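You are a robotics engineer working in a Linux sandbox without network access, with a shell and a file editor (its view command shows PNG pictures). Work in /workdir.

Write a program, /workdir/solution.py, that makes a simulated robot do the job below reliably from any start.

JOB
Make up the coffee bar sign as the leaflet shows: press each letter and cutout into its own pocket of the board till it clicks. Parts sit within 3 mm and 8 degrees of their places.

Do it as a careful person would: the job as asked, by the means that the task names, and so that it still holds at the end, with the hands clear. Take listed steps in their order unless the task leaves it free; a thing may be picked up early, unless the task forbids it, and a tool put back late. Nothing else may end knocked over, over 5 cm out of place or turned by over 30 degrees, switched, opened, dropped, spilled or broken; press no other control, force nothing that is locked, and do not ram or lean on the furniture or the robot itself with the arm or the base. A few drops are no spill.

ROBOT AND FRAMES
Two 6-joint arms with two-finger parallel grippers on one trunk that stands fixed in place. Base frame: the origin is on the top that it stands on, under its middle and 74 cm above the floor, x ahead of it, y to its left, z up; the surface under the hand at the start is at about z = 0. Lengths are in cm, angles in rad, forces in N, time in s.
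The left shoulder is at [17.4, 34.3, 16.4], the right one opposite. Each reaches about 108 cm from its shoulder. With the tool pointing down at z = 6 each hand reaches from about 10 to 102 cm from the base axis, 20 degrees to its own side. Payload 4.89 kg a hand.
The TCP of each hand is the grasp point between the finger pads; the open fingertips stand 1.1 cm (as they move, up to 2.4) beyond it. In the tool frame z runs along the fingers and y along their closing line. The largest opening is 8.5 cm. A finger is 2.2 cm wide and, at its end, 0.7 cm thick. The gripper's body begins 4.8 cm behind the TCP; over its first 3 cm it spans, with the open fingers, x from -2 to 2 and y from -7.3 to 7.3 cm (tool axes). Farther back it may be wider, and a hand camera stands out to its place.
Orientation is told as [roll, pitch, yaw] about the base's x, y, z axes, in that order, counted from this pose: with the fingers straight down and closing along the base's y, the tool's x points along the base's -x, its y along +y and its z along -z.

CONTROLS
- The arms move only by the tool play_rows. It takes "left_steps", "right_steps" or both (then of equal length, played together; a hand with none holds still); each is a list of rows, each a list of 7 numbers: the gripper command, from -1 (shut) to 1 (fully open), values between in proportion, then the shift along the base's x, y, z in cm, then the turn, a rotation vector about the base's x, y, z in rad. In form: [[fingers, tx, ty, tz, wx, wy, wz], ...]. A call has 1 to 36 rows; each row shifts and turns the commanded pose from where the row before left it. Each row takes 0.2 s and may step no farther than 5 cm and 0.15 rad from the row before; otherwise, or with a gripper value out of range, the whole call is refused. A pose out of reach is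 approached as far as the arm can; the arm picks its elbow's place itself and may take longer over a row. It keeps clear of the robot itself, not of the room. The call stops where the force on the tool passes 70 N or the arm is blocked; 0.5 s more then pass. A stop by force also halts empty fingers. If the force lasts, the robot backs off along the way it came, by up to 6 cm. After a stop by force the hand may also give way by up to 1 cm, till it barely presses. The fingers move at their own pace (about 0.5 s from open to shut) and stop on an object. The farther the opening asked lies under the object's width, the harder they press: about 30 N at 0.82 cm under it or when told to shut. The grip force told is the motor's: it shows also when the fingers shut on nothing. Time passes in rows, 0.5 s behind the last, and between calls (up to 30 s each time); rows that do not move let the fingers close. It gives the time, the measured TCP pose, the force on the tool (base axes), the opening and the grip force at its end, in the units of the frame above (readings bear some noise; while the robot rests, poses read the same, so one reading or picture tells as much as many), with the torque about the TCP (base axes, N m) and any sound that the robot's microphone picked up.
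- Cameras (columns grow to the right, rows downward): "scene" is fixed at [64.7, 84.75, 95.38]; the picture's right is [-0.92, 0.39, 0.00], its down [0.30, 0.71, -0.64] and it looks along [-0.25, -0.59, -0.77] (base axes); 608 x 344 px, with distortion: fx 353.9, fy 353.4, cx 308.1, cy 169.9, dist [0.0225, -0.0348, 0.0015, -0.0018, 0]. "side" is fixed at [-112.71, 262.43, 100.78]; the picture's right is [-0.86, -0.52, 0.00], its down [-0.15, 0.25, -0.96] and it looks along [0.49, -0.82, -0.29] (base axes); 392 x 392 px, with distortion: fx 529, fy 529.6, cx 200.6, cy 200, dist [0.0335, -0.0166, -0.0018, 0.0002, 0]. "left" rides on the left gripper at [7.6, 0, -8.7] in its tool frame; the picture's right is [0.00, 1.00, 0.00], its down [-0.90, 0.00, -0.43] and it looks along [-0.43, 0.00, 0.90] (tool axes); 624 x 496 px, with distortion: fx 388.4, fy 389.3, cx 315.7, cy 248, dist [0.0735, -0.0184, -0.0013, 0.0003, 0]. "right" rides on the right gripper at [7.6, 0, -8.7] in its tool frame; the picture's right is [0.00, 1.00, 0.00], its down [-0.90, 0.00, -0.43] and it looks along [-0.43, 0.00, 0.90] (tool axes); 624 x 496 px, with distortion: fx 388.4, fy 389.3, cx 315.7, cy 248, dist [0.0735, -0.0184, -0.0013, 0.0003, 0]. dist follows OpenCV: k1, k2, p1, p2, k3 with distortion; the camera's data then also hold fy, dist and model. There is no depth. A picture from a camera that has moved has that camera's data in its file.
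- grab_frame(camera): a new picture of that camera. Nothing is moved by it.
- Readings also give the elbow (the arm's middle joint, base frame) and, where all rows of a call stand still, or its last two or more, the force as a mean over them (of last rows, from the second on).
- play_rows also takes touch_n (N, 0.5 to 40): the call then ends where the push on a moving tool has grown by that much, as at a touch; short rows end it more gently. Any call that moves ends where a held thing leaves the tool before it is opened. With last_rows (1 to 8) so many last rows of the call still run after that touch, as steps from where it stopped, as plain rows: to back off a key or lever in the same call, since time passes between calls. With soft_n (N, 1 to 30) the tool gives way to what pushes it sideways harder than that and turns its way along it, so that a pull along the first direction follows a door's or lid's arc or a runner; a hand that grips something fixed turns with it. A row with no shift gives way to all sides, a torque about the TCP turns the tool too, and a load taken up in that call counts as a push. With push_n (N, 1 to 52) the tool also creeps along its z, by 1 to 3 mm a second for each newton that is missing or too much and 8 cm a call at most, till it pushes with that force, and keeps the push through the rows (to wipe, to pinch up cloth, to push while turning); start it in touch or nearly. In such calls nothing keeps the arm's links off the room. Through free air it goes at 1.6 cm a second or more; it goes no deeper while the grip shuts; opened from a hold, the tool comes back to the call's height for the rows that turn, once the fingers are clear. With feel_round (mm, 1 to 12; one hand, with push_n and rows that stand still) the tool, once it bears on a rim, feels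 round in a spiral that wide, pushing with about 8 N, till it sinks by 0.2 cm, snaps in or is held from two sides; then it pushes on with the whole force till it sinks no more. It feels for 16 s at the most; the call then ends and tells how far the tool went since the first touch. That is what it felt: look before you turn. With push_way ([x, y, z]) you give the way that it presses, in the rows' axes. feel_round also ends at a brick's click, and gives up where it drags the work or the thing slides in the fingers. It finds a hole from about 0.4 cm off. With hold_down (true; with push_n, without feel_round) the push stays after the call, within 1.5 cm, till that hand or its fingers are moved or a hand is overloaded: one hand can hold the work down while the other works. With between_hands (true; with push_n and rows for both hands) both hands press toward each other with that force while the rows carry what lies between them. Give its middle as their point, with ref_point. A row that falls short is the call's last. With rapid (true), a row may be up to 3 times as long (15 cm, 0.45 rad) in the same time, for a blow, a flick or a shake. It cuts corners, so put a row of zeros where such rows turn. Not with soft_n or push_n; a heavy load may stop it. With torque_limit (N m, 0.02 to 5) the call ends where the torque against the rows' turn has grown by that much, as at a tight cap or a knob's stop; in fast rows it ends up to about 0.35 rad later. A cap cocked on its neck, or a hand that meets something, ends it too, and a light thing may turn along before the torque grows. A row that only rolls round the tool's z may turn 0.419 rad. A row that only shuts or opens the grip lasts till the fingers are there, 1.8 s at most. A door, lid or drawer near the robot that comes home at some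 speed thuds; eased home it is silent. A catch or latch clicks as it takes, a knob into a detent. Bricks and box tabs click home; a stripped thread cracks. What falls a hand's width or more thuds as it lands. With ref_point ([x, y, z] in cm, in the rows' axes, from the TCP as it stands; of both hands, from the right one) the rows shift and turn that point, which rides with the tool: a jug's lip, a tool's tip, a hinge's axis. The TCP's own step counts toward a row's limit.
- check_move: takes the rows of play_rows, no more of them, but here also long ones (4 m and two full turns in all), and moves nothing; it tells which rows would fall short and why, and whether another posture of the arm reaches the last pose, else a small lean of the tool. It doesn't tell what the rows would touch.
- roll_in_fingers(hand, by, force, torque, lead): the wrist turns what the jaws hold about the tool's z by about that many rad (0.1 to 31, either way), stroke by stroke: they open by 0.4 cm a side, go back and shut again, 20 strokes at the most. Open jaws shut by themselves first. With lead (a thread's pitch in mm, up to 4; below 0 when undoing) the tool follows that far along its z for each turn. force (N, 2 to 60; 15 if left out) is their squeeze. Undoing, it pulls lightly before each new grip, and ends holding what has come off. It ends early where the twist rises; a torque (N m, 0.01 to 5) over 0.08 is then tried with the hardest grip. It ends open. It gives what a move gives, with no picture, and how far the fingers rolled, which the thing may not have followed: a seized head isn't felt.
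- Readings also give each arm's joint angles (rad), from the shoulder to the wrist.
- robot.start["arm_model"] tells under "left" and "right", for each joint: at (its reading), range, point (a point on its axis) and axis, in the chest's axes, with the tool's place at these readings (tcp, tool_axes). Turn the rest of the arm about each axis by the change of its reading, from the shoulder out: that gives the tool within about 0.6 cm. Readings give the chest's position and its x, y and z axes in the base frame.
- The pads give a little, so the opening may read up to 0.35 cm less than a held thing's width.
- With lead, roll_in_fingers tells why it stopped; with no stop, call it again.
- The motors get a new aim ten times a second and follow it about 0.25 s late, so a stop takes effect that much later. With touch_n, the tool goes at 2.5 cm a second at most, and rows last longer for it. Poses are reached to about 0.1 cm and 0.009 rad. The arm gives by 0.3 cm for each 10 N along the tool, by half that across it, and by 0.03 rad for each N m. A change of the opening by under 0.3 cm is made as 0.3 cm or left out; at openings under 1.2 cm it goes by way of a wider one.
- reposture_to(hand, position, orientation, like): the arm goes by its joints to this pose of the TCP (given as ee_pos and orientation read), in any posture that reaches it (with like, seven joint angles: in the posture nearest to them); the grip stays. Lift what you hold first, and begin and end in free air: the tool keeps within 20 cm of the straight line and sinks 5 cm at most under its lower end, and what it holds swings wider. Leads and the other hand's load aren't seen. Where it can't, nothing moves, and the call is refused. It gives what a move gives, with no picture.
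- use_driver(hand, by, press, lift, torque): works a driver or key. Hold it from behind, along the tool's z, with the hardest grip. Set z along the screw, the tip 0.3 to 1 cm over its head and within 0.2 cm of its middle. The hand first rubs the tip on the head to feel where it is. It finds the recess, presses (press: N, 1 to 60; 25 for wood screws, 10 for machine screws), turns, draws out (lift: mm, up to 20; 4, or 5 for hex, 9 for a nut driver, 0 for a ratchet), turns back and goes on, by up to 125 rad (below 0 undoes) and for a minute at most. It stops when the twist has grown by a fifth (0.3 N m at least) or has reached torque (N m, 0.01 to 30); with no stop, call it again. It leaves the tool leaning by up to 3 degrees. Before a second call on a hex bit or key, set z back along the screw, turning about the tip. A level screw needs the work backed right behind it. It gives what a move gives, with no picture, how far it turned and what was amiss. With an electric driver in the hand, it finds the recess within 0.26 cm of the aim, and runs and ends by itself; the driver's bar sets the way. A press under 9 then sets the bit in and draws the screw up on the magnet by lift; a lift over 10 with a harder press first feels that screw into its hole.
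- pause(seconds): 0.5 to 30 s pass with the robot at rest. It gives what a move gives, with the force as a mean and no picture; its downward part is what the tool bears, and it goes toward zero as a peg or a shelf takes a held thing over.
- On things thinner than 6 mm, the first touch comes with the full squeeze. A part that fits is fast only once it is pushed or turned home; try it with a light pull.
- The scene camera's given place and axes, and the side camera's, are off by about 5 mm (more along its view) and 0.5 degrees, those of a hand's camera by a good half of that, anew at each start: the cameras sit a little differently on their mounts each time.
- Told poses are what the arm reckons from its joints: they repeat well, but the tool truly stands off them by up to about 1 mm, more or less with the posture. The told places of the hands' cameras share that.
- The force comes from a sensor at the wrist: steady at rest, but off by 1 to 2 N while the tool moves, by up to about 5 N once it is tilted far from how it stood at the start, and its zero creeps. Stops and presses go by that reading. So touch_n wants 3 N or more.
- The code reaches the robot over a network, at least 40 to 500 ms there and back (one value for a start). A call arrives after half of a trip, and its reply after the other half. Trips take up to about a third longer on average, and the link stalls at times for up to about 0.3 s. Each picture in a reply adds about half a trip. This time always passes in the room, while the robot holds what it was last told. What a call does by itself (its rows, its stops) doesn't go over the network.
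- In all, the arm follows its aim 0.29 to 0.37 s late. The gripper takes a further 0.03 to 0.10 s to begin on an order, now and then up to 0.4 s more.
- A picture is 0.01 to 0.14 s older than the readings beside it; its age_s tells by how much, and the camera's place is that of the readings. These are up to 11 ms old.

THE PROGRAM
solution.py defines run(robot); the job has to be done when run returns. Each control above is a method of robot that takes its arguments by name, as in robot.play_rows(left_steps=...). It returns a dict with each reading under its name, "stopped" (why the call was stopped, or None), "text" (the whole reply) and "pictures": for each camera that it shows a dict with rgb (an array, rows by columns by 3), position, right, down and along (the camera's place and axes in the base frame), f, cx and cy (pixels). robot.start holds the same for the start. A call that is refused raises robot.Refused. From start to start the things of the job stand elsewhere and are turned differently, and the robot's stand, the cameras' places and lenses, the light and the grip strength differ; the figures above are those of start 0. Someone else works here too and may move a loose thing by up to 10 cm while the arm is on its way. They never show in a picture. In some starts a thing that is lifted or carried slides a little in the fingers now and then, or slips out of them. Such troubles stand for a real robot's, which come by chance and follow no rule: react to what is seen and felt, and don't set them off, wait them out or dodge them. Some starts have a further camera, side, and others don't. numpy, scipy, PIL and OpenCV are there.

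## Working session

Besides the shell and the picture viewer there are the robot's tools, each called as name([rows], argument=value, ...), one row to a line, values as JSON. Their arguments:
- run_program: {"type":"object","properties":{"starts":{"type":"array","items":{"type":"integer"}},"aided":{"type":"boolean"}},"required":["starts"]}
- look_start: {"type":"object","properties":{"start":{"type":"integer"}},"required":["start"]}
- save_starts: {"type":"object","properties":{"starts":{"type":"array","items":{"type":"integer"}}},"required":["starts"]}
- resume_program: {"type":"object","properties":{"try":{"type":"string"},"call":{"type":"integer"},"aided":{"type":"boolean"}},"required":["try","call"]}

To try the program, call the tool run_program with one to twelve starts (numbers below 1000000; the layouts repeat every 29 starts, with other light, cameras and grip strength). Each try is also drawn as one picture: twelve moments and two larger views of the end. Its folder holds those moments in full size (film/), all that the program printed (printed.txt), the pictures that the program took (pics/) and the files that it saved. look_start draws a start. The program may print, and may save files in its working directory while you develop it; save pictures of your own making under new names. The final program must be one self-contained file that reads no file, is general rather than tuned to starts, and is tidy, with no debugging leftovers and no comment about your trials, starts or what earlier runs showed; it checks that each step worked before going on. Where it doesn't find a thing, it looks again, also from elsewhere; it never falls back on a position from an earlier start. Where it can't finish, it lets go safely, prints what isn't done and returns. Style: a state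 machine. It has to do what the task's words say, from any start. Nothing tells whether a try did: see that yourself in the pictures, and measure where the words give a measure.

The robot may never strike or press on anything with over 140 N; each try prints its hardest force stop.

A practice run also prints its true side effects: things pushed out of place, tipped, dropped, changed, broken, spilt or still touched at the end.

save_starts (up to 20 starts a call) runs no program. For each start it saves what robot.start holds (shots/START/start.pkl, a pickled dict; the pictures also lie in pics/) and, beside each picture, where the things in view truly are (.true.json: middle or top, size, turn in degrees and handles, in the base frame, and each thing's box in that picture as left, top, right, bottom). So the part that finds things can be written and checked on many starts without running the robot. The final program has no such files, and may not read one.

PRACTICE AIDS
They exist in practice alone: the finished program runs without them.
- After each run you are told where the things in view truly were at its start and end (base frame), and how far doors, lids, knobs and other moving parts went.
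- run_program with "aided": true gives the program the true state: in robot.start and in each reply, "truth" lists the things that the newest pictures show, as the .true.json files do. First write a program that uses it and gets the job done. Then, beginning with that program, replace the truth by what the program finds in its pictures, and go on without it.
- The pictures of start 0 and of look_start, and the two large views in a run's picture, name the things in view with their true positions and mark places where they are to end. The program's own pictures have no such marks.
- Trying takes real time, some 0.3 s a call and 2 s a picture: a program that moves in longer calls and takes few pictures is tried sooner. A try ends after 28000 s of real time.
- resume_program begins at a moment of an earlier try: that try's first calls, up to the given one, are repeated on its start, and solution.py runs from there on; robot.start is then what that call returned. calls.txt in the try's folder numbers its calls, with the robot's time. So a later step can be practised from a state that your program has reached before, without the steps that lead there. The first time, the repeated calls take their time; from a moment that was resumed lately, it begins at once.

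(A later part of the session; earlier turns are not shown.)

View /workdir/v/see.png

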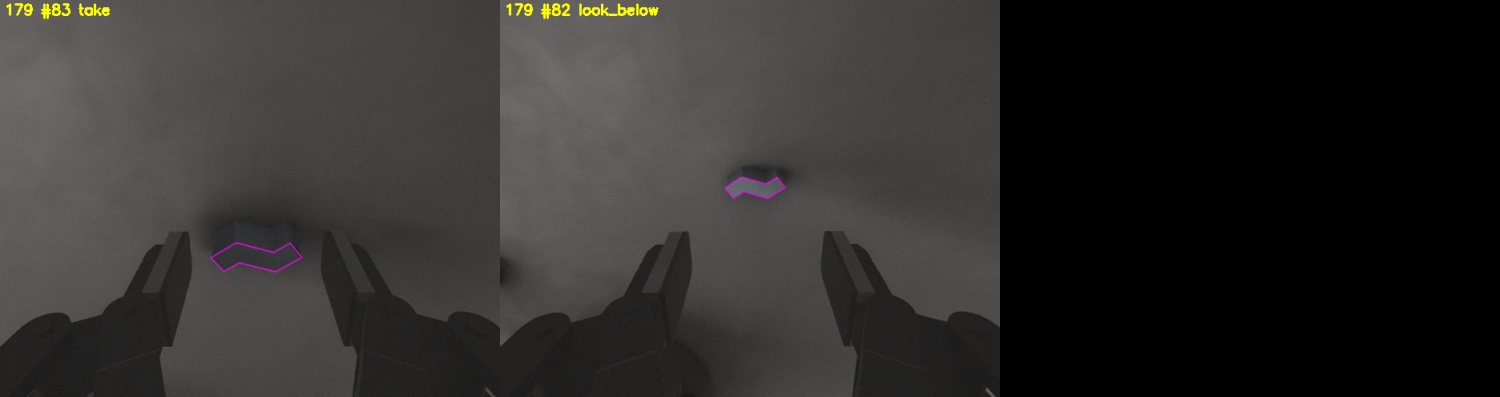

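```bash
cd /workdir && wc -l src/*.py && cat src/p9_job.py
```

```text
   116 src/dev_log.py
    16 src/dev_probe.py
    27 src/dev_survey.py
    75 src/p0_head.py
   238 src/p1_shapes.py
   131 src/p2_arm.py
   179 src/p3_room.py
    83 src/p4_view.py
   417 src/p5_see.py
   189 src/p6_hands.py
    87 src/p7_scout.py
   251 src/p8_plan.py
   525 src/p9_job.py
  2334 total


# ---------------------------------------------------------------- the job

MAX_SETBACKS = 9                # for one pocket, before it is left empty
NUDGE, PRESS, HARD_PRESS = 8.0, 22.0, 40.0      # twice on a held part, then with the fingertips
# Where a part is tried, in steps along the tool's x and y, while it comes down on its pocket's rim.
PROBES = 0.125 * np.array([(0, 0), (1, 0), (-1, 0), (0, 1), (0, -1), (2, 0), (-2, 0), (0, 0), (1, 1), (-1, -1),
                           (1, -1), (-1, 1), (0, 2), (0, -2), (3, 0), (-3, 0), (2, 1), (-2, -1), (2, -1), (-2, 1)])


class Job:
    """The state machine. Each state is a method that returns the next one."""

    def __init__(self, robot):
        self.refused = robot.Refused
        self.room = Room([Arm(name, robot.start["arm_model"][name]) for name in ("left", "right")],
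                         [picture["position"] for name, picture in robot.start["pictures"].items()
                          if name not in ("left", "right")])
        self.hands = Hands(robot, self.room)
        self.homes = self.hands.postures()
        self.scout = Scout(self.room)
        self.planner = Planner(self.room)
        self.arm = self.room.arms[0]
        self.calibrated = set()
        self.setbacks = np.zeros(len(POCKETS), int)
        self.reasons = {}       # pocket: what last went wrong with it
        self.pocket = 0
        self.move = None
        self.held = None        # the held part's pose in the tool frame
        self.pushed = False     # whether it has been pushed on since that was measured
        self.target = None      # the tool's pose that seats it
        self.in_sight = []      # the parts in the picture taken from where the hand now stands
        self.lost = None        # the part that is being looked for, where it last was
        self.pressed = None     # the part that did not click when it was pressed last
        self.looks = 0          # at a part, since the last grasp
        self.set_downs = 0      # for this pocket, since the last setback
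        self.inspections = 0

    def run(self):
        state = self.survey
        while state is not None:
            try:
                state = state()
            except Slipped:
                state = self.lost_hold
            except (Trouble, self.refused) as trouble:
                state = self.after_trouble(state, trouble)
        self.report()

    @property
    def kind(self):
        return POCKETS[self.pocket][0]

    @property
    def seat(self):
        return seat_pose(self.room.board, self.pocket)

    def candidates(self):
        return [part for part in self.room.loose if part.kind is self.kind]

    def setback(self, reason):
        self.setbacks[self.pocket] += 1
        self.reasons[self.pocket] = reason
        self.set_downs = 0

    def after_trouble(self, state, trouble):
        self.setback(str(trouble))
        if state == self.finish:
            return None
        if self.setbacks.max() > 3 * MAX_SETBACKS:
            return self.finish
        if self.held is not None:
            give_up = state == self.put_aside or self.setbacks[self.pocket] > MAX_SETBACKS + 2
            return self.let_go if give_up else self.put_aside
        if self.room.leaflet is None:
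            return self.survey if self.setbacks.max() < 3 else self.finish
        return self.choose

    # ---- looking

    def note(self, view):
        room = self.room
        self.scout.note(view)
        found = note_parts(view, room)
        room.right_wall = min([room.right_wall] + [part.pose[1, 3] - 26 for part in found if part.quality > 0.6])
        return found

    def look_round(self):
        """A picture from above of whatever the scout wants most."""
        for self.arm, posture in self.scout.best_views(self.hands.postures()):
            return self.hands.go_look(self.arm, posture)
        raise Trouble("there is no free place to look from")

    def looks_at(self, point, distance, count, slant=0.0, arms=None):
        """Pictures of a point from different sides."""
        for arm in arms or (self.arm, self.room.other(self.arm)):
            postures = self.scout.views_of(arm, point, distance, self.hands.posture(arm), slant)
            for posture in itertools.islice(postures, count):
                self.arm, count = arm, count - 1
                yield self.hands.go_look(arm, posture)

    def registered(self, view):
        """The view, its camera's place corrected by the board if that is in sight."""
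        board, share, count = fit_board(view, self.room, self.room.board, KNOWN_BOARD)
        if share > 0.5 and count > 60:
            view.camera = self.room.board @ inverse(board) @ view.camera
        return view

    def survey(self):
        """Finds the board and the leaflet from high above, and then the parts."""
        room, hands = self.room, self.hands
        balls = room.arms[1].balls(hands.posture(room.arms[1]))
        room.right_wall = min(room.right_wall, (balls[:, 1] - balls[:, 3]).min() - 1)
        for arm in room.arms:
            hands.rise(arm, Scout.HIGH + 2 - hands.pose(arm)[2, 3])
        self.scout.want(np.array([32, 0]), 40)
        views = []
        while room.board is None:
            if len(views) == 10:
                raise Trouble("the board was not found")
            views.append(self.look_round())
            room.board = find_board(views[-1], room)
        middle = room.board[1, 3]
        room.right_wall = min(room.right_wall, middle - 70)
        for aside in (0, 15, -15):
            views += self.looks_at(np.array([60, middle + aside, 10]), 46, 1)
            leaflet, score = find_leaflet(views[-4:])
            if score > 0.38:
                break
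        else:
            raise Trouble("the leaflet was not found")
        room.leaflet = leaflet
        self.scout.want(room.board[:3, 3], 45)
        for view in views:
            view.hide(LEAFLET, leaflet)
            self.note(view)
        for _ in range(9):
            sure = [part.kind for part in room.loose if part.quality > 0.55]
            if all(sure.count(kind) >= room.missing(kind) for kind in KINDS.values()):
                break
            self.note(self.look_round())
        return self.choose

    def calibrate(self):
        """Finds out how the hand's camera sits, from the board as seen from several sides."""
        room, arm, sightings = self.room, self.move.arm, []
        for view in self.looks_at(room.board[:3, 3], 27, 5, arms=[arm]):
            pose, share, count = max((fit_board(view, room, shifted(room.board, (x, y, 0)), ROUGH_BOARD)
                                      for x in (-0.7, 0, 0.7) for y in (-0.7, 0, 0.7)), key=lambda fit: fit[1])
            if share > 0.6 and count > 100:
                sightings.append((view.told, inverse(view.camera) @ pose))
            if len(sightings) == 3:
                break
        if len(sightings) < 2:
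            return self.find_board_again
        self.hands.mounts[arm], room.board = fit_mount(sightings, room.board)
        self.calibrated.add(arm)
        return self.approach

    def find_board_again(self):
        self.setback("the board was not where it had been")
        for view in self.looks_at(self.room.board[:3, 3], 42, 4):
            board = find_board(view, self.room)
            if board is not None:
                self.room.board = board
                return self.choose
        raise Trouble("the board was not found")

    def locate(self):
        """Looks for a part near where it last was: from above and, unless it lies flat, from all round."""
        room, lost = self.room, self.lost
        place, colour, self.lost = np.r_[lost.pose[:2, 3], THICK], lost.kind.colour, None
        room.fallen.add(lost.kind)
        before = [part for part in room.loose if part.kind.colour == colour]
        for view in map(self.registered, self.looks_at(place, 30, 2)):
            fresh = [part for part in self.note(view) if part.kind.colour == colour
                     and all(old.kind is not part.kind or gap(old.pose, part.pose)[0] > 2 for old in before)]
            for part in fresh:
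                if part.kind is lost.kind and part.quality > 0.7:
                    part.succeed(lost)
                    return self.approach
                room.loose.remove(part)
            seen = stray_place([view], [stray_votes(view, room, colour)], room, place, 14)
            if seen is not None:
                place = seen
                break
        views = list(map(self.registered, self.looks_at(place, 22, 4, slant=-0.3)))
        votes = [stray_votes(view, room, colour) for view in views]
        place = stray_place(views, votes, room, place, 8)
        part = None if place is None else find_stray(views, votes, lost.kind, place)
        if part is not None and part.quality > 0.3:
            part.succeed(lost)
            room.loose.append(part)
        return self.approach

    def search(self):
        """Looks for a part all over the table, and then on the board."""
        room, middle = self.room, self.room.board[:3, 3]
        self.scout.want(middle, 40)
        for number in range(14):
            if number == 4:
                room.fallen.add(self.kind)
            self.note(self.look_round())
            if self.candidates():
                return self.approach
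        views = list(map(self.registered, self.looks_at(middle, 36, 3)))
        place = stray_place(views, [stray_votes(view, room, self.kind.colour) for view in views], room, middle, 22)
        if place is not None:
            self.lost = Part(self.kind, pose_of(place))
        self.setbacks[self.pocket] += 2
        raise Trouble("the part was not found")

    # ---- fetching a part

    def choose(self):
        """The next pocket in the leaflet's order."""
        waiting = [i for i in range(len(POCKETS)) if i not in self.room.filled and self.setbacks[i] < MAX_SETBACKS]
        if not waiting:
            return self.inspect
        if self.pocket != waiting[0]:
            self.pocket, self.lost, self.set_downs = waiting[0], None, 0
        self.in_sight, self.looks = [], 0
        return self.approach

    def lose_track(self, part, reason):
        """Forgets where a part is, so that it is looked for anew."""
        self.room.loose = [other for other in self.room.loose if other is not part]
        self.lost = part
        raise Trouble(reason)

    def approach(self):
        """Goes above a part and looks, till the picture shows the part below the hand."""
        hands, parts = self.hands, self.candidates()
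        if self.lost is not None:
            return self.locate
        if not parts:
            return self.search
        if any(part.sits_at(self.seat) and part.flips() == 0 and part is not self.pressed for part in parts):
            return self.press_home
        move = self.move = self.planner.plan(self.pocket, parts, hands.postures())
        if move is None:
            self.lose_track(parts[-1], "no hand can bring the part to its pocket")
        if move.arm not in self.calibrated:
            return self.calibrate
        part, above = move.part, raised(move.pick, LOOK_HEIGHT)
        distance, angle = gap(hands.pose(move.arm), above)
        if part in self.in_sight and distance < 1.2 and angle < 0.25:
            return self.take
        self.arm = move.arm
        hands.park(self.room.other(self.arm))
        hands.clear(self.arm)
        hands.asked[self.arm] = move.opening
        if not (hands.can_reach(self.arm, move.pick, LOOK_HEIGHT)
                and hands.can_reach(self.arm, move.place, 4.5)):
            return self.approach
        self.looks += 1
        if self.looks > 5:
            self.lose_track(part, "the part could not be made out")
        hands.travel(self.arm, self.arm.posture(above))
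        if not part.on_table():
            return self.take
        return self.look_below

    def look_below(self):
        """Measures the part that is to be taken, which may have been moved meanwhile."""
        part, count = self.move.part, len(self.candidates())
        view = self.hands.look(self.arm, part.pose)
        self.in_sight = [found for found in self.note(view) if found.quality > 0.5]
        if part in self.room.loose:
            pose, share, _ = fit_part([view], part.kind, part.pose, LYING, NEAR)
            if share < 0.6:
                self.lose_track(part, "the part could not be made out")
            part.pose = part.kind.settled(pose)
            self.in_sight.append(part)
        elif len(self.candidates()) < count:
            self.lost = part
        return self.approach

    def take(self):
        """Sinks round the part, makes sure that it is between the fingers and grips it."""
        hands, arm, move, part = self.hands, self.arm, self.move, self.move.part
        self.in_sight, hands.asked[arm] = [], move.opening
        if hands.play(arm, hands.steps_through(arm, (raised(move.pick, 4), 0.5), (move.pick, 0.5)), touch_n=6):
            hands.straight(arm, raised(hands.pose(arm), 3))
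            self.lose_track(part, "the fingers met something on the way down")
        hands.confirm(arm, move.pick)
        flat = part.on_table()
        if flat:
            pose, share, count = fit_part([hands.look(arm, part.pose)], part.kind, part.pose, LYING, NEAR)
            distance, angle = gap(pose, part.pose)
            if count and share < 0.55 or distance > 0.45 or angle > 0.15:
                return self.approach
            part.pose = pose
        self.room.loose.remove(part)
        tool, self.looks, self.pushed = hands.pose(arm), 0, False
        self.held = inverse(move.grasp.tool)
        self.held[[0, 2], 3] = (inverse(tool) @ part.pose)[[0, 2], 3]
        hands.grip(arm, move.grasp.width)
        if not flat:
            return self.lift_stray
        if not -0.5 < hands.gripped - move.grasp.width < 0.35:
            return self.lost_hold
        view, tool = hands.look(arm, part.pose), hands.pose(arm)
        pose, share, _ = fit_part([view], part.kind, tool @ self.held, IN_FINGERS, NEAR[1:])
        if share > 0.5:
            self.held = inverse(tool) @ pose
        return self.carry

    def lift_stray(self):
        """Lifts gently a part that lay on the board or leant on something."""
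        hands, arm = self.hands, self.arm
        start = hands.pose(arm)
        if not hands.straight(arm, raised(start, 1.5), 0.1, touch_n=8):
            return self.carry
        hands.straight(arm, start, 0.2)
        return self.lost_hold

    def load(self):
        return moved(self.held, self.kind.corners)

    def carry(self):
        """Brings the part, low above the table, over the place where it is to go."""
        place = self.move.place
        lowest = min(moved(place, self.load())[:, 2].min(), tip_height(place, self.move.grasp.width))
        above = shifted(place, (self.room.travel_height() + 0.3 - lowest) * UP)
        self.hands.travel(self.arm, self.arm.posture(above), self.load())
        return self.set_down if self.move.pocket is None else self.align

    def lower(self, tool):
        """Sinks to a tool pose, then on till the held part rests on something."""
        hands, arm = self.hands, self.arm
        tool = shifted(tool, -moved(tool, self.load())[:, 2].min() * UP)
        hands.play(arm, hands.steps_through(arm, (shifted(tool, 0.9 * UP), 0.4), (shifted(tool, -0.4 * UP), 0.1)),
                   touch_n=4)
        hands.unload(arm)

    def set_down(self):
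        """Leaves the part on the table, so that it can be taken in a better way."""
        hands, arm, move = self.hands, self.arm, self.move
        self.planner.used_spots.append(move.goal[:3, 3] * (1, 1, 0))
        self.lower(move.place)
        self.room.loose.append(move.part.at(self.kind.settled(hands.pose(arm) @ self.held)))
        self.held = None
        hands.open(arm, hands.opening(arm) + NARROW + 0.1)
        hands.clear(arm)
        self.set_downs += 1
        if self.set_downs > 4:
            raise Trouble("no grasp was found that suits the pocket")
        return self.approach

    # ---- seating it

    def align(self):
        """Measures the part and the board in one picture and works out where the tool has to go."""
        room, hands, arm, width = self.room, self.hands, self.arm, self.move.grasp.width
        view, tool = hands.look(arm, hands.pose(arm) @ self.held), hands.pose(arm)
        pose = fit_held(view, self.kind, tool, self.held, self.pushed)
        if pose is None or abs(hands.opening(arm) - hands.gripped) > 0.08:
            raise Trouble("the part has turned in the fingers")
        self.held, self.pushed = inverse(tool) @ pose, False
        view.hide(self.kind, pose)
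        board, share, count = fit_board(view, room, room.board, KNOWN_BOARD, NEAR)
        if share < 0.55 or count < 30:
            self.calibrated.discard(arm)
            raise Trouble("the pocket could not be made out")
        room.board = flat_pose(*board[:2, 3], BOARD.half, yaw_of(board))
        self.target = self.kind.nearest(seat_pose(board, self.pocket), pose) @ inverse(self.held)
        if self.planner.spare(arm, self.target[None], width, width + NARROW, None, 3, -0.2)[0] <= -0.2:
            raise Trouble("the part has slid too far in the fingers")
        return self.insert

    def depth(self):
        """How far the held part reaches into its pocket."""
        return self.target[2, 3] + POCKET_DEPTH - self.hands.pose(self.arm)[2, 3]

    def insert(self):
        """Lowers the part till it sinks into its pocket, and presses till it clicks."""
        hands, arm, rim = self.hands, self.arm, 0.0
        level = shifted(self.target, (hands.pose(arm) - self.target)[2, 3] * UP)
        ready = shifted(self.target, (POCKET_DEPTH + 0.9) * UP)
        if hands.play(arm, hands.steps_through(arm, (level, 0.5), (ready, 0.5)), touch_n=6):
            raise Trouble("something was in the way above the pocket")
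        for tries, (x, y) in enumerate(PROBES):
            aim = shifted(self.target, (x * self.target[:3, 0] + y * self.target[:3, 1]) * (1, 1, 0))
            if tries:
                up = shifted(hands.pose(arm), 0.7 * UP)
                hands.play(arm, hands.steps_through(arm, (up, 0.4), (shifted(aim, (up - aim)[2, 3] * UP), 0.4)))
            # half of the miss is the joints' play, which is gone with the next move
            trim = 0.5 * (aim - hands.pose(arm))[:2, 3]
            sinks = [(0, 0, -0.12, 0, 0, 0)] * round((0.65 - self.depth()) / 0.12)
            hands.play(arm, [(*trim, -0.2, 0, 0, 0)] + sinks, touch_n=4)
            if not hands.clicked and 0.1 < self.depth() - rim < 0.3:
                hands.press(arm, NUDGE)
                self.pushed = True
            if hands.clicked or self.depth() - rim > 0.3:
                return self.press
            rim = min(rim, self.depth())
        return self.withdraw

    def press(self):
        hands, arm = self.hands, self.arm
        if not hands.clicked:
            hands.press(arm, PRESS)
        hands.unload(arm)
        self.pushed = True
        return self.release if hands.clicked or self.depth() > 0.3 else self.withdraw

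    def withdraw(self):
        self.setback("the part did not go into its pocket")
        self.hands.clear(self.arm, self.load())
        return self.align if self.setbacks[self.pocket] % 2 else self.put_aside

    def release(self):
        """Lets go of the part in its pocket; one that has not clicked is looked at and pressed again."""
        room, hands, arm = self.room, self.hands, self.arm
        part, self.held = self.move.part.at(self.seat), None
        hands.open(arm, self.move.grasp.width + NARROW)
        hands.clear(arm)
        if hands.clicked:
            room.filled.add(self.pocket)
            return self.choose
        room.loose.append(part)
        if not is_seated(hands.look(arm, self.seat), room.board, self.pocket, 0.3):
            self.lose_track(part, "the part did not go into its pocket")
        return self.press_home

    def press_on(self, pocket):
        """Presses with the fingertips on the part in a pocket; returns how far it then stands proud."""
        hands = self.hands
        for self.arm, tool, opening in self.planner.pressings(pocket, hands.postures())[:1]:
            hands.park(self.room.other(self.arm))
            hands.clear(self.arm)
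            hands.asked[self.arm] = opening
            hands.travel(self.arm, self.arm.posture(raised(tool, 2)))
            hands.clicked = False
            hands.straight(self.arm, raised(tool, -0.4), 0.15, touch_n=4)
            hands.press(self.arm, HARD_PRESS)
            hands.unload(self.arm)
            proud = hands.pose(self.arm)[2, 3] - tool[2, 3]
            hands.rise(self.arm, 2)
            return proud
        raise Trouble("no hand can press the part home")

    def press_home(self):
        """Presses a part that lies loose in its pocket. If it does not click there, it is face down."""
        room = self.room
        part = self.pressed = next(part for part in self.candidates() if part.sits_at(self.seat))
        proud = self.press_on(self.pocket)
        if self.hands.clicked:
            room.loose.remove(part)
            room.filled.add(self.pocket)
            return self.choose
        if abs(proud) > 0.3:
            self.lose_track(part, "the part did not click")
        part.pose, part.face_known = self.seat @ (self.kind.mirrors + self.kind.turns)[0], True
        raise Trouble("the part did not click")

    # ---- mishaps

    def lost_hold(self):
        """The fingers hold nothing, or hold the part askew: they open, and the part is looked for."""
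        hands, arm = self.hands, self.arm
        if hands.clicked:
            return self.release
        if not self.move.part.on_table():
            self.planner.failed.append((self.kind, self.move.grasp.width))
        self.lost, self.held = self.move.part.at(hands.pose(arm) @ self.held), None
        hands.open(arm, max(hands.opening(arm), self.move.grasp.width) + 0.6)
        hands.straight(arm, raised(hands.pose(arm), 3))
        raise Trouble("the part slipped from the fingers")

    def put_aside(self):
        hands, arm = self.hands, self.arm
        hands.clear(arm, self.load())
        part, grasp = self.move.part.at(hands.pose(arm) @ self.held), Grasp(inverse(self.held), hands.opening(arm), 0)
        move = self.planner.aside(arm, part, grasp, self.move.opening, hands.postures())
        if move is None:
            raise Trouble("there is no free place for the part")
        self.move = move
        self.room.fallen.add(self.kind)
        return self.carry

    def let_go(self):
        """Lowers the part where it is, till it rests on something."""
        self.lower(self.hands.pose(self.arm))
        return self.lost_hold

    # ---- the end

    def inspect(self):
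        """Looks the sign over, and presses again on any part that looks odd or may have come loose."""
        room, pops = self.room, self.hands.pops
        self.inspections += 1
        if self.inspections > 4 or not room.filled:
            return self.finish
        doubtful = set(room.filled)
        for view in map(self.registered, self.looks_at(room.board[:3, 3], 32, 4)):
            doubtful -= {i for i in doubtful if is_seated(view, room.board, i)}
            if not doubtful:
                break
        for self.pocket in sorted(room.filled):
            if self.pocket in doubtful or any(np.linalg.norm((self.seat[:3, 3] - pop)[:2]) < 7 for pop in pops):
                if abs(self.press_on(self.pocket)) > 0.3:
                    room.filled.remove(self.pocket)
                    self.lose_track(Part(self.kind, self.seat), "the part has left its pocket")
        return self.finish

    def finish(self):
        """Takes both hands clear, back to where they began if the way is free."""
        for arm in (self.arm, self.room.other(self.arm)):
            self.hands.clear(arm)
            home = self.room.leaflet is not None and self.hands.way_to(arm, self.homes[arm])
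            self.hands.travel(arm, self.homes[arm] if home else arm.parked)
        return None

    def report(self):
        for i, (kind, _, _) in enumerate(POCKETS):
            if i not in self.room.filled:
                print(f"Not done: the {kind.name} of pocket {i + 1}; {self.reasons.get(i, 'its turn never came')}.")
        print(f"{len(self.room.filled)} of {len(POCKETS)} parts are seated.")


def run(robot):
    Job(robot).run()
```

```bash
cd /workdir && cat src/p0_head.py src/p1_shapes.py src/p2_arm.py
```

```text
"""Makes up the coffee bar sign: every letter and cutout is pressed into its pocket.

Lengths are in cm, angles in rad, forces in N. A pose is a 4 x 4 matrix in the base frame.
"""
import itertools
import re

import cv2
import numpy as np
from scipy.optimize import least_squares
from scipy.spatial import ConvexHull
from scipy.spatial.transform import Rotation


# ---------------------------------------------------------------- poses

UP = np.array([0, 0, 1.0])


def pose_of(position=(0, 0, 0), rotvec=(0, 0, 0)):
    pose = np.eye(4)
    pose[:3, :3] = Rotation.from_rotvec(rotvec).as_matrix()
    pose[:3, 3] = position
    return pose


def flat_pose(x, y, z, yaw=0.0):
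    return pose_of((x, y, z), (0, 0, yaw))


def inverse(pose):
    out = np.eye(4)
    out[:3, :3] = pose[:3, :3].T
    out[:3, 3] = -pose[:3, :3].T @ pose[:3, 3]
    return out


def moved(pose, points):
    return np.asarray(points, float) @ pose[:3, :3].T + pose[:3, 3]


def shifted(pose, shift):
    out = np.array(pose)
    out[..., :3, 3] += shift
    return out


def step_between(start, goal):
    """Shift and rotation vector, in the base's axes, that lead from one pose to another."""
    turn = Rotation.from_matrix(goal[:3, :3] @ start[:3, :3].T).as_rotvec()
    return np.r_[goal[:3, 3] - start[:3, 3], turn]


def stepped(pose, step):
    out = shifted(pose, step[:3])
    out[:3, :3] = Rotation.from_rotvec(step[3:]).as_matrix() @ pose[:3, :3]
    return out


def gap(a, b):
    """Distance and angle between two poses."""
    step = step_between(a, b)
    return np.linalg.norm(step[:3]), np.linalg.norm(step[3:])


def yaw_of(pose):
    return np.arctan2(pose[1, 0], pose[0, 0])


def direction(degrees):
    return np.array([np.cos(np.radians(degrees)), np.sin(np.radians(degrees)), 0])


def unit(v):
    return v / np.maximum(np.linalg.norm(v, axis=-1, keepdims=True), 1e-9)


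# ---------------------------------------------------------------- the kit

THICK = 1.9                     # of every letter and cutout
BOARD_SIZE = (31.0, 23.0, 1.8)
POCKET_DEPTH = 0.5
POCKET_PLAY = 0.08


def bounding_planes(corners):
    """Planes (normal, offset) round a convex body; the largest gives a lower bound of a distance."""
    cube = np.array([d for d in itertools.product((-1, 0, 1), repeat=3) if any(d)], float)
    normals = np.vstack([ConvexHull(corners).equations[:, :3], unit(cube)])
    normals = unit(np.unique(normals.round(4), axis=0))
    return np.c_[normals, -(corners @ normals.T).max(0)]


def lifted(ring, z):
    return np.c_[ring, np.full(len(ring), z)]


def outward(ring):
    """The outward normal of each side of a counter-clockwise ring."""
    along = unit(np.roll(ring, -1, 0) - ring)
    return np.c_[along[:, 1], -along[:, 0]]


def grown(ring, by):
    after = outward(ring)
    before = np.roll(after, 1, 0)
    return ring + by * (before + after) / (1 + (before * after).sum(1))[:, None]


def along_ring(ring, spacing, trim=0.1):
    """Points spread over a ring's sides, each with its side's number."""
    points, sides = [], []
    for i, (a, b) in enumerate(zip(ring, np.roll(ring, -1, 0))):
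        length = np.linalg.norm(b - a)
        count = max(1, round((length - 2 * trim) / spacing))
        share = (trim + (np.arange(count) + 0.5) / count * (length - 2 * trim)) / length
        points.append(a + share[:, None] * (b - a))
        sides += [i] * count
    return np.vstack(points), np.array(sides)


class Prism:
    """A flat body: an outline with holes, `thick` high, its origin in the middle."""

    CELL = 0.04

    def __init__(self, rings, thick):
        self.rings = [np.array(ring, float) for ring in rings]
        self.half = thick / 2
        self.corners = np.vstack([lifted(self.rings[0], z) for z in (self.half, -self.half)])
        self.radius = np.linalg.norm(self.corners, axis=1).max()
        self.planes = bounding_planes(self.corners)
        size = int(2 * self.radius / self.CELL) + 2
        self.face = np.zeros((size, size), np.uint8)
        cv2.fillPoly(self.face, [np.int32((ring + self.radius) / self.CELL) for ring in self.rings], 1)

    def contains(self, points):
        cell = np.clip((points[..., :2] + self.radius) / self.CELL, 0, len(self.face) - 1).astype(int)
        return (self.face[cell[..., 1], cell[..., 0]] > 0) & (np.abs(points[..., 2]) < self.half)


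class Grip:
    """Where the pads can take a part: their closing line, and the points that each of them would touch."""

    def __init__(self, surface, axis, centre, width, cost):
        self.axis, self.centre, self.width, self.cost = axis, np.array(centre, float), width, cost
        self.contacts = [surface[np.abs((surface - centre) @ axis - half) < 0.06] for half in (width / 2, -width / 2)]


class Kind(Prism):
    """A sort of part. Its grips are given as (closing direction in degrees, x, y, width), the best first.
    `mirrors` are the directions about which it can be turned over and still look the same; it clicks
    only face up, though."""

    def __init__(self, name, colour, rings, grips, mirrors=(), half_turn=False):
        super().__init__(rings, THICK)
        self.name, self.colour = name, colour
        self.turns = [np.eye(4)] + [flat_pose(0, 0, 0, np.pi)] * half_turn
        self.mirrors = [pose_of(rotvec=np.pi * direction(degrees)) for degrees in mirrors]
        self.symmetries = self.turns + self.mirrors
        outline = np.vstack([self.rings[0], along_ring(self.rings[0], 0.3)[0]])
        surface = np.vstack([lifted(outline, z) for z in np.linspace(-self.half, self.half, 11)])
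        self.grips = [Grip(surface, direction(degrees), (x, y, 0), width, 8 * rank)
                      for rank, (degrees, x, y, width) in enumerate(grips)] + [Grip(surface, UP, (0, 0, 0), THICK, 0)]
        self.rests = self._resting_poses()
        slim = np.ptp(self.rings[0][:, 1]) < THICK
        self.usual_rests = [self.rests[0], self.rests[-1]] if slim else self.rests[:1]
        self.all_rests = self.alike(self.rests)
        self.edges = self._edge_samples()

    def _resting_poses(self):
        """The ways in which it can lie on z = 0 that look different, face up first."""
        rows, cols = np.nonzero(self.face)
        weight = np.array([cols.mean(), rows.mean()]) * self.CELL - self.radius
        hull = self.rings[0][ConvexHull(self.rings[0]).vertices]
        downs = [-UP, UP]
        for a, b, normal in zip(hull, np.roll(hull, -1, 0), outward(hull)):
            along = unit(b - a)
            if min((weight - a) @ along, (b - weight) @ along) > 0.1 * (a - weight) @ normal:
                downs.append(np.r_[normal, 0])
        rests = []
        for down in downs:
            if any(-rest[2, :3] @ turn[:3, :3] @ down > 0.999 for rest in rests for turn in self.symmetries):
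                continue
            axis = np.cross(UP, down) if down[2] == 0 else direction(0)
            rests.append(pose_of((0, 0, (self.corners @ down).max()), axis * np.arccos(-down[2])))
        return rests

    def _edge_samples(self):
        """Rows of (point, direction, normal of one face, normal of the other) along the sharp edges."""
        rows = []
        for ring in self.rings:
            normal = lifted(outward(ring), 0)
            points, sides = along_ring(ring, 0.22)
            for up in (UP, -UP):
                rows += [(p, np.cross(up, normal[i]), up, normal[i])
                         for p, i in zip(lifted(points, up[2] * self.half), sides)]
            for corner, before, after in zip(ring, np.roll(normal, 1, 0), normal):
                if np.cross(before, after)[2] > 0:
                    rows += [(np.r_[corner, z], UP, before, after) for z in np.linspace(-0.75, 0.75, 7)]
        return np.array(rows, float)

    def alike(self, rests):
        """These resting poses and those that look the same but have another side down."""
        return list({tuple((rest @ turn)[2, :3].round(2)): rest @ turn
                     for rest in rests for turn in self.symmetries}.values())

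    def nearest(self, pose, to):
        """Of the poses that look like this one, that which is turned least from another."""
        return max((pose @ turn for turn in self.symmetries), key=lambda p: (p[:3, :3] * to[:3, :3]).sum())

    def gap(self, a, b):
        return gap(self.nearest(a, b), b)

    def rests_near(self, pose):
        return sorted(self.all_rests, key=lambda rest: -rest[2, :3] @ pose[2, :3])

    def settled(self, pose):
        """The nearest pose in which it lies on the table."""
        rest = self.rests_near(pose)[0]
        turn = pose[:3, :3] @ rest[:3, :3].T
        return flat_pose(*pose[:2, 3], 0, np.arctan2(turn[1, 0] - turn[0, 1], turn[0, 0] + turn[1, 1])) @ rest


def ellipse(a, b, degrees, corners=16):
    t = np.arange(corners) * 2 * np.pi / corners
    return moved(flat_pose(0, 0, 0, np.radians(degrees)), np.c_[a * np.cos(t), b * np.sin(t), 0 * t])[:, :2]


KINDS = {kind.name: kind for kind in [
    Kind("C", "cream", [[(-1.8, -1.5), (-.9, -2.4), (1.8, -2.4), (1.8, -1.42), (-.5, -1.42), (-.82, -1.1),
                         (-.82, 1.1), (-.5, 1.42), (1.8, 1.42), (1.8, 2.4), (-.9, 2.4), (-1.8, 1.5)]],
         [(90, 0.1, 0, 4.8), (0, 0, 1.3, 3.6)], mirrors=[0]),
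    Kind("O", "cream", [[(-1.8, -1.5), (-.9, -2.4), (.9, -2.4), (1.8, -1.5), (1.8, 1.5), (.9, 2.4), (-.9, 2.4),
                         (-1.8, 1.5)],
                        [(-.82, -1.1), (-.82, 1.1), (-.5, 1.42), (.5, 1.42), (.82, 1.1), (.82, -1.1), (.5, -1.42),
                         (-.5, -1.42)]],
         [(90, 0, 0, 4.8), (0, 0, 0, 3.6)], mirrors=[0, 90], half_turn=True),
    Kind("F", "cream", [[(-1.8, -2.4), (-.82, -2.4), (-.82, -.48), (1.2, -.48), (1.2, .48), (-.82, .48),
                         (-.82, 1.42), (1.8, 1.42), (1.8, 2.4), (-1.8, 2.4)]],
         [(90, -0.9, 0, 4.8), (0, 0, 1.4, 3.6), (0, -1.31, -1.75, 0.98)]),
    Kind("E", "cream", [[(-1.8, -2.4), (1.8, -2.4), (1.8, -1.42), (-.82, -1.42), (-.82, -.48), (1.2, -.48),
                         (1.2, .48), (-.82, .48), (-.82, 1.42), (1.8, 1.42), (1.8, 2.4), (-1.8, 2.4)]],
         [(90, -0.2, 0, 4.8), (0, 0, 1.4, 3.6)], mirrors=[0]),
    Kind("B", "yellow", [[(-1.8, -2.4), (1, -2.4), (1.8, -1.6), (1.8, -.55), (1.3, .05), (1.7, .6), (1.7, 1.7),
                          (1, 2.4), (-1.8, 2.4)],
                         [(-.82, -1.44), (-.82, -.48), (.75, -.48), (.75, -1.44)],
                         [(-.82, .48), (-.82, 1.44), (.75, 1.44), (.75, .48)]],
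         [(90, -0.2, 0, 4.8), (0, 0, -0.7, 3.6)]),
    Kind("A", "yellow", [[(-1.8, -2.4), (-.82, -2.4), (-.82, -1), (.82, -1), (.82, -2.4), (1.8, -2.4), (1.8, 1.4),
                          (.8, 2.4), (-.8, 2.4), (-1.8, 1.4)],
                         [(-.82, 0), (-.82, 1.05), (-.42, 1.44), (.42, 1.44), (.82, 1.05), (.82, 0)]],
         [(90, 0, 0, 4.8), (0, 0, 0, 3.6)], mirrors=[90]),
    Kind("R", "yellow", [[(-1.8, -2.4), (-.82, -2.4), (-.82, -.5), (-.08, -.5), (.72, -2.4), (1.76, -2.4),
                          (.98, -.42), (1.8, .3), (1.8, 1.6), (1, 2.4), (-1.8, 2.4)],
                         [(-.82, .48), (-.82, 1.44), (.85, 1.44), (.85, .48)]],
         [(90, -0.7, 0, 4.8), (0, 0, 0.6, 3.6)]),
    Kind("cup", "red", [[(-2.9, 1.9), (-2.75, -.4), (-2.25, -1.4), (-1.5, -1.9), (.3, -1.9), (.95, -1.45),
                         (1.25, -.8), (2.3, -.7), (2.9, -.1), (2.9, .85), (2.4, 1.4), (1.66, 1.4), (1.68, 1.9)],
                        [(1.55, -.15), (1.55, .8), (2.1, .8), (2.35, .55), (2.35, .15), (2.1, -.15)]],
         [(90, -0.5, 0, 3.8), (3.7, 0.05, 0.6, 5.72)]),
    Kind("saucer", "red", [[(-2.8, .6), (-2.55, -.05), (-1.8, -.6), (1.8, -.6), (2.55, -.05), (2.8, .6)]],
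         [(90, 0, 0, 1.2), (0, 0, 0.3, 5.6)], mirrors=[90]),
    Kind("steam", "blue", [[(-.78, -.72), (-.17, -1.8), (.55, -1.38), (.18, -.7), (.78, .72), (.17, 1.8),
                            (-.55, 1.38), (-.18, .7)]],
         [(84.6, 0, 0, 3.62), (-6.2, 0, 0, 1.4)], half_turn=True),
    Kind("bean", "brown", [ellipse(1.8, 1.25, 30)],
         [(120, 0, 0, 2.5), (30, 0, 0, 3.6)], mirrors=[30, 120], half_turn=True),
]}

# The pockets (kind, x, y on the board) in the order of the leaflet's steps.
POCKETS = [(KINDS[name], x, y) for name, x, y in [
    ("C", -11.5, 7.2), ("O", -6.9, 7.2), ("F", -2.3, 7.2),
    ("F", 2.3, 7.2), ("E", 6.9, 7.2), ("E", 11.5, 7.2),
    ("B", -11.5, -0.4), ("A", -6.9, -0.4), ("R", -2.3, -0.4),
    ("saucer", 8.2, -9.1), ("cup", 8.81, -5.8),
    ("steam", 5.5, 0), ("steam", 8.2, 0), ("steam", 10.9, 0),
    ("bean", -10, -7.3), ("bean", -4, -7.3)]]
POCKET_RIMS = [grown(kind.rings[0], POCKET_PLAY) + (x, y) for kind, x, y in POCKETS]
BOARD = Prism([np.array([(-1, -1), (1, -1), (1, 1), (-1, 1)]) * BOARD_SIZE[:2] / 2], BOARD_SIZE[2])


def seat_pose(board, pocket):
    """Where a part lies once it has clicked into that pocket."""
    _, x, y = POCKETS[pocket]
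    return board @ pose_of((x, y, BOARD.half - POCKET_DEPTH + THICK / 2))


class Solid:
    """A convex obstacle."""

    def __init__(self, corners):
        self.corners = np.array(corners, float)
        self.radius = np.linalg.norm(self.corners, axis=1).max()
        self.planes = bounding_planes(self.corners)


# The leaflet leans on a prop. Its origin is the middle of the foot edge; x points away from the reader.
LEAFLET_WIDTH, LEAFLET_LENGTH, LEAFLET_LEAN = 42.6, 30.4, np.radians(30)
LEAFLET = Solid([(x, y, z) for y in (-LEAFLET_WIDTH / 2, LEAFLET_WIDTH / 2) for x, z in
                 [(0, 0), (LEAFLET_LENGTH * np.sin(LEAFLET_LEAN), LEAFLET_LENGTH * np.cos(LEAFLET_LEAN)), (19.5, 0)]])
# Its nine pictures as (brightness, corners in cm from the middle of the foot edge); the paper is 1.
LEAFLET_PICTURES = [(0.3 if shift < 0 else 0.6, np.array([(-4.05, 19.8), (3, 18.55), (4.1, 23.2), (-2.9, 24.7)]) + (shift, 0))
                    for shift in (-13.35, 0, 13.35)] + [
    (0.6, [(-17.8, 11.1), (-10.2, 9.8), (-9.1, 14.8), (-16.7, 16)]), (0.6, [(-6.6, 11.1), (2.6, 9.6), (4.3, 16.2), (-6.6, 16.2)]),
    (0.6, [(6.9, 9.5), (16.1, 9.5), (17.6, 15.7), (6.9, 16.2)]), (0.6, [(-16.9, 2.3), (-6.7, 0.8), (-6.7, 7.4), (-15.7, 7.3)]),
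    (0.3, [(-5.3, 2.7), (4, 1.1), (5.5, 7.1), (-3.9, 8.7)]), (0.3, [(8.9, 1.1), (18.1, 1.1), (18.1, 7.9), (8.9, 7.9)])]

# The robot's mast between the arms: foot, plate and pole.
MAST = [Solid(np.vstack([lifted(ellipse(r, r, 0), z) for r, z in ((5.3, 0), (5.3, 4.4), (4.5, 8.6))])),
        Solid(list(itertools.product((-11, 7.5), (-2.8, 2.8), (8.5, 10.7)))),
        Solid([(x - 0.19 * h, y, 10 + h) for x in (-3.5, 2) for y in (-2, 2) for h in (0, 90)])]
CAMERA_BODY = Solid(list(itertools.product((-4, 4), repeat=3)))


# ---------------------------------------------------------------- the arms

UPPER_ARM, FOREARM, WRIST_LINK, WRIST_TO_TCP = 42.5, 39.2, 10.0, 24.2
SHOULDER_HEIGHT, TOOL_OFFSET = 16.4, 13.4
FULL_OPENING = 8.5
CAMERA_IN_TOOL = pose_of((7.6, 0, -8.7), (0, -0.445, 0)) @ flat_pose(0, 0, 0, np.pi / 2)


def fingertip(opening):
    """How far the fingertips stand beyond the TCP."""
    return np.sqrt(5.67 ** 2 - (opening / 2 - 0.55) ** 2) - 3.2


def raised(tool, by):
    """Tool poses drawn back as nearly upward as the fingers can slide past a part."""
    closing = tool[..., :3, 1]
    return shifted(tool, by * unit(UP - closing[..., 2:] * closing))


def gripper_balls(opening):
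    """The fingers' ends and the rest of the hand as rows of (x, y, z, radius) in the tool frame."""
    tip, y = fingertip(opening), opening / 2
    pads = [(x, y + 0.38, tip - z, 0.38) for x in (-0.72, 0, 0.72) for z in (0.42, 1.0)]
    backs = [(x, y + 0.75, tip - z, 0.75) for x in (-0.45, 0.45) for z in (1.3, 2.2, 3.2)]
    knuckles = [(0, y + 1.4, tip - 5, 1.9), (0, 3.6 + y * 0.35, tip - 7, 2.3), (0, 4.2 + y * 0.25, -7.5, 2.4)]
    body = [(0, 0, -7.5, 3.9), (0, 0, -11.5, 4.4), (0, 0, -16, 4.6), (-4.2, 0, -10.2, 3.0), (4.8, 0, -11.5, 2.0),
            (8, -1, -10, 2.6), (8, 1, -10, 2.6)]
    fingers, knuckles = np.array(pads + backs), np.array(knuckles)
    mirror = (1, -1, 1, 1)
    return np.vstack([fingers, fingers * mirror]), np.vstack([knuckles, knuckles * mirror, body])


class Arm:
    """One arm. A posture is (heading, reach, height, pitch, lean, roll): the turn of the first joint, the
    TCP's place in the arm's upright plane, and the tool's three angles. Methods take arrays of them."""

    # radii of the balls that link_centres() places: foot, shoulder, upper arm, elbow, forearm, wrist
    LINK_RADII = np.array([7.7, 6.5, 6.8] + [6.9] * 2 + [5.4] * 6 + [6.9, 6.5, 6.2] + [4.5] * 7 + [5.0] * 6)
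    MOVING, ROOT, FORE, WRIST = slice(3, 27), slice(0, 11), slice(14, 22), slice(23, 27)

    def __init__(self, name, model):
        self.name = name
        self.base = np.r_[model["point"][0][:2], 0.0]
        self.side = np.sign(self.base[1])
        limits = np.delete(np.array(model["range"]), 2, 0)
        self.low, self.high = limits[:, 0] + 0.06, limits[:, 1] - 0.06
        self.low[2], self.high[2] = 0.35, min(self.high[2], 2.76)     # the elbow neither straight nor shut
        self.parked = np.array([0, 38.0, 52.0, 0.2, 0, 0])

    def _axes(self, heading):
        cos, sin, zero = np.cos(heading), np.sin(heading), np.zeros_like(heading)
        return np.stack([cos, sin, zero], -1), self.side * np.stack([sin, -cos, zero], -1)

    def _frame(self, posture):
        heading, _, _, pitch, lean, _ = np.moveaxis(posture, -1, 0)
        ahead, inward = self._axes(heading)
        pitch, lean = pitch[..., None], lean[..., None]
        link = np.cos(pitch) * ahead - np.sin(pitch) * UP
        tool = -np.cos(lean) * (np.sin(pitch) * ahead + np.cos(pitch) * UP) - np.sin(lean) * inward
        return ahead, inward, link, tool

    def pose(self, posture):
        ahead, inward, link, tool = self._frame(posture)
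        roll = -self.side * posture[..., 5:]
        x = -np.cos(roll) * link + np.sin(roll) * np.cross(link, tool)
        tcp = (self.base + posture[..., 1:2] * ahead + posture[..., 2:3] * UP
               + (TOOL_OFFSET - WRIST_TO_TCP * np.sin(posture[..., 4:5])) * inward)
        pose = np.zeros(posture.shape[:-1] + (4, 4))
        pose[..., :3, :], pose[..., 3, 3] = np.stack([x, np.cross(tool, x), tool, tcp], -1), 1
        return pose

    def posture(self, pose):
        x, tool, tcp = pose[..., :3, 0], pose[..., :3, 2], pose[..., :3, 3] - self.base
        wrist = tcp - WRIST_TO_TCP * tool
        offset = np.arcsin(TOOL_OFFSET / np.maximum(np.hypot(wrist[..., 0], wrist[..., 1]), TOOL_OFFSET))
        heading = np.arctan2(wrist[..., 1], wrist[..., 0]) + self.side * offset
        ahead, inward = self._axes(heading)
        pitch = np.arctan2(-(tool * ahead).sum(-1), -tool[..., 2])
        lean = -np.arcsin(np.clip((tool * inward).sum(-1), -1, 1))
        link = np.cos(pitch)[..., None] * ahead - np.sin(pitch)[..., None] * UP
        roll = -self.side * np.arctan2((x * np.cross(link, tool)).sum(-1), -(x * link).sum(-1))
        return np.stack([heading, (tcp * ahead).sum(-1), tcp[..., 2], pitch, lean, roll], -1)

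    def joints(self, posture):
        heading, reach, height, pitch, lean, roll = np.moveaxis(posture, -1, 0)
        back = WRIST_TO_TCP * np.cos(lean)
        u = reach + back * np.sin(pitch) - WRIST_LINK * np.cos(pitch)
        v = height + back * np.cos(pitch) + WRIST_LINK * np.sin(pitch) - SHOULDER_HEIGHT
        bend = (u * u + v * v - UPPER_ARM ** 2 - FOREARM ** 2) / (2 * UPPER_ARM * FOREARM)
        elbow = np.arccos(np.clip(bend, -1, 1))
        shoulder = np.arctan2(u, v) - np.arctan2(FOREARM * np.sin(elbow), UPPER_ARM + FOREARM * np.cos(elbow))
        return np.stack([-self.side * heading, shoulder, elbow, shoulder + elbow - pitch, lean + np.pi / 2, roll], -1)

    def in_reach(self, posture):
        joints = self.joints(posture)
        wrist_ahead = posture[..., 1] + WRIST_TO_TCP * np.cos(posture[..., 4]) * np.sin(posture[..., 3])
        return (((joints > self.low) & (joints < self.high)).all(-1) & (wrist_ahead > 10)
                & (np.abs(posture[..., 4]) < 1.15))

    def link_centres(self, posture):
        ahead, inward, link, tool = self._frame(posture)
        joints = self.joints(posture)
        upper, fore = (np.sin(a)[..., None] * ahead + np.cos(a)[..., None] * UP
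                       for a in (joints[..., 1], joints[..., 1] + joints[..., 2]))
        foot = self.base + 0 * ahead
        shoulder = foot + SHOULDER_HEIGHT * UP
        elbow = shoulder + UPPER_ARM * upper
        wrist = elbow + FOREARM * fore
        middle = wrist + TOOL_OFFSET * inward
        last = middle + WRIST_LINK * link
        return np.stack([foot + UP, foot + 9 * UP, shoulder] + [shoulder + d * inward for d in (7.5, 14.5)]
                        + [shoulder + 13.8 * inward + d * upper for d in np.linspace(8, 35, 6)]
                        + [elbow + d * inward for d in (14.5, 7.5, 1)]
                        + [elbow + 0.7 * inward + d * fore for d in np.linspace(7, 34, 7)]
                        + [wrist, wrist + 6 * inward, middle - 2 * link, middle + 4 * link, last - 2 * tool,
                           last + 3.5 * tool], -2)

    def balls(self, posture, opening=FULL_OPENING):
        """The whole arm at one posture."""
        hand = np.vstack(gripper_balls(opening))
        return np.vstack([np.c_[self.link_centres(posture), self.LINK_RADII],
                          np.c_[moved(self.pose(posture), hand[:, :3]), hand[:, 3]]])


def ball_gaps(centres, radii, other_centres, other_radii):
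    """For each posture, the least gap between two sets of balls."""
    squares = ((centres ** 2).sum(-1)[..., None] + (other_centres ** 2).sum(-1)[..., None, :]
               - 2 * centres @ np.swapaxes(other_centres, -1, -2))
    return (np.sqrt(np.maximum(squares, 0)) - radii[:, None] - other_radii).min((-1, -2))
```

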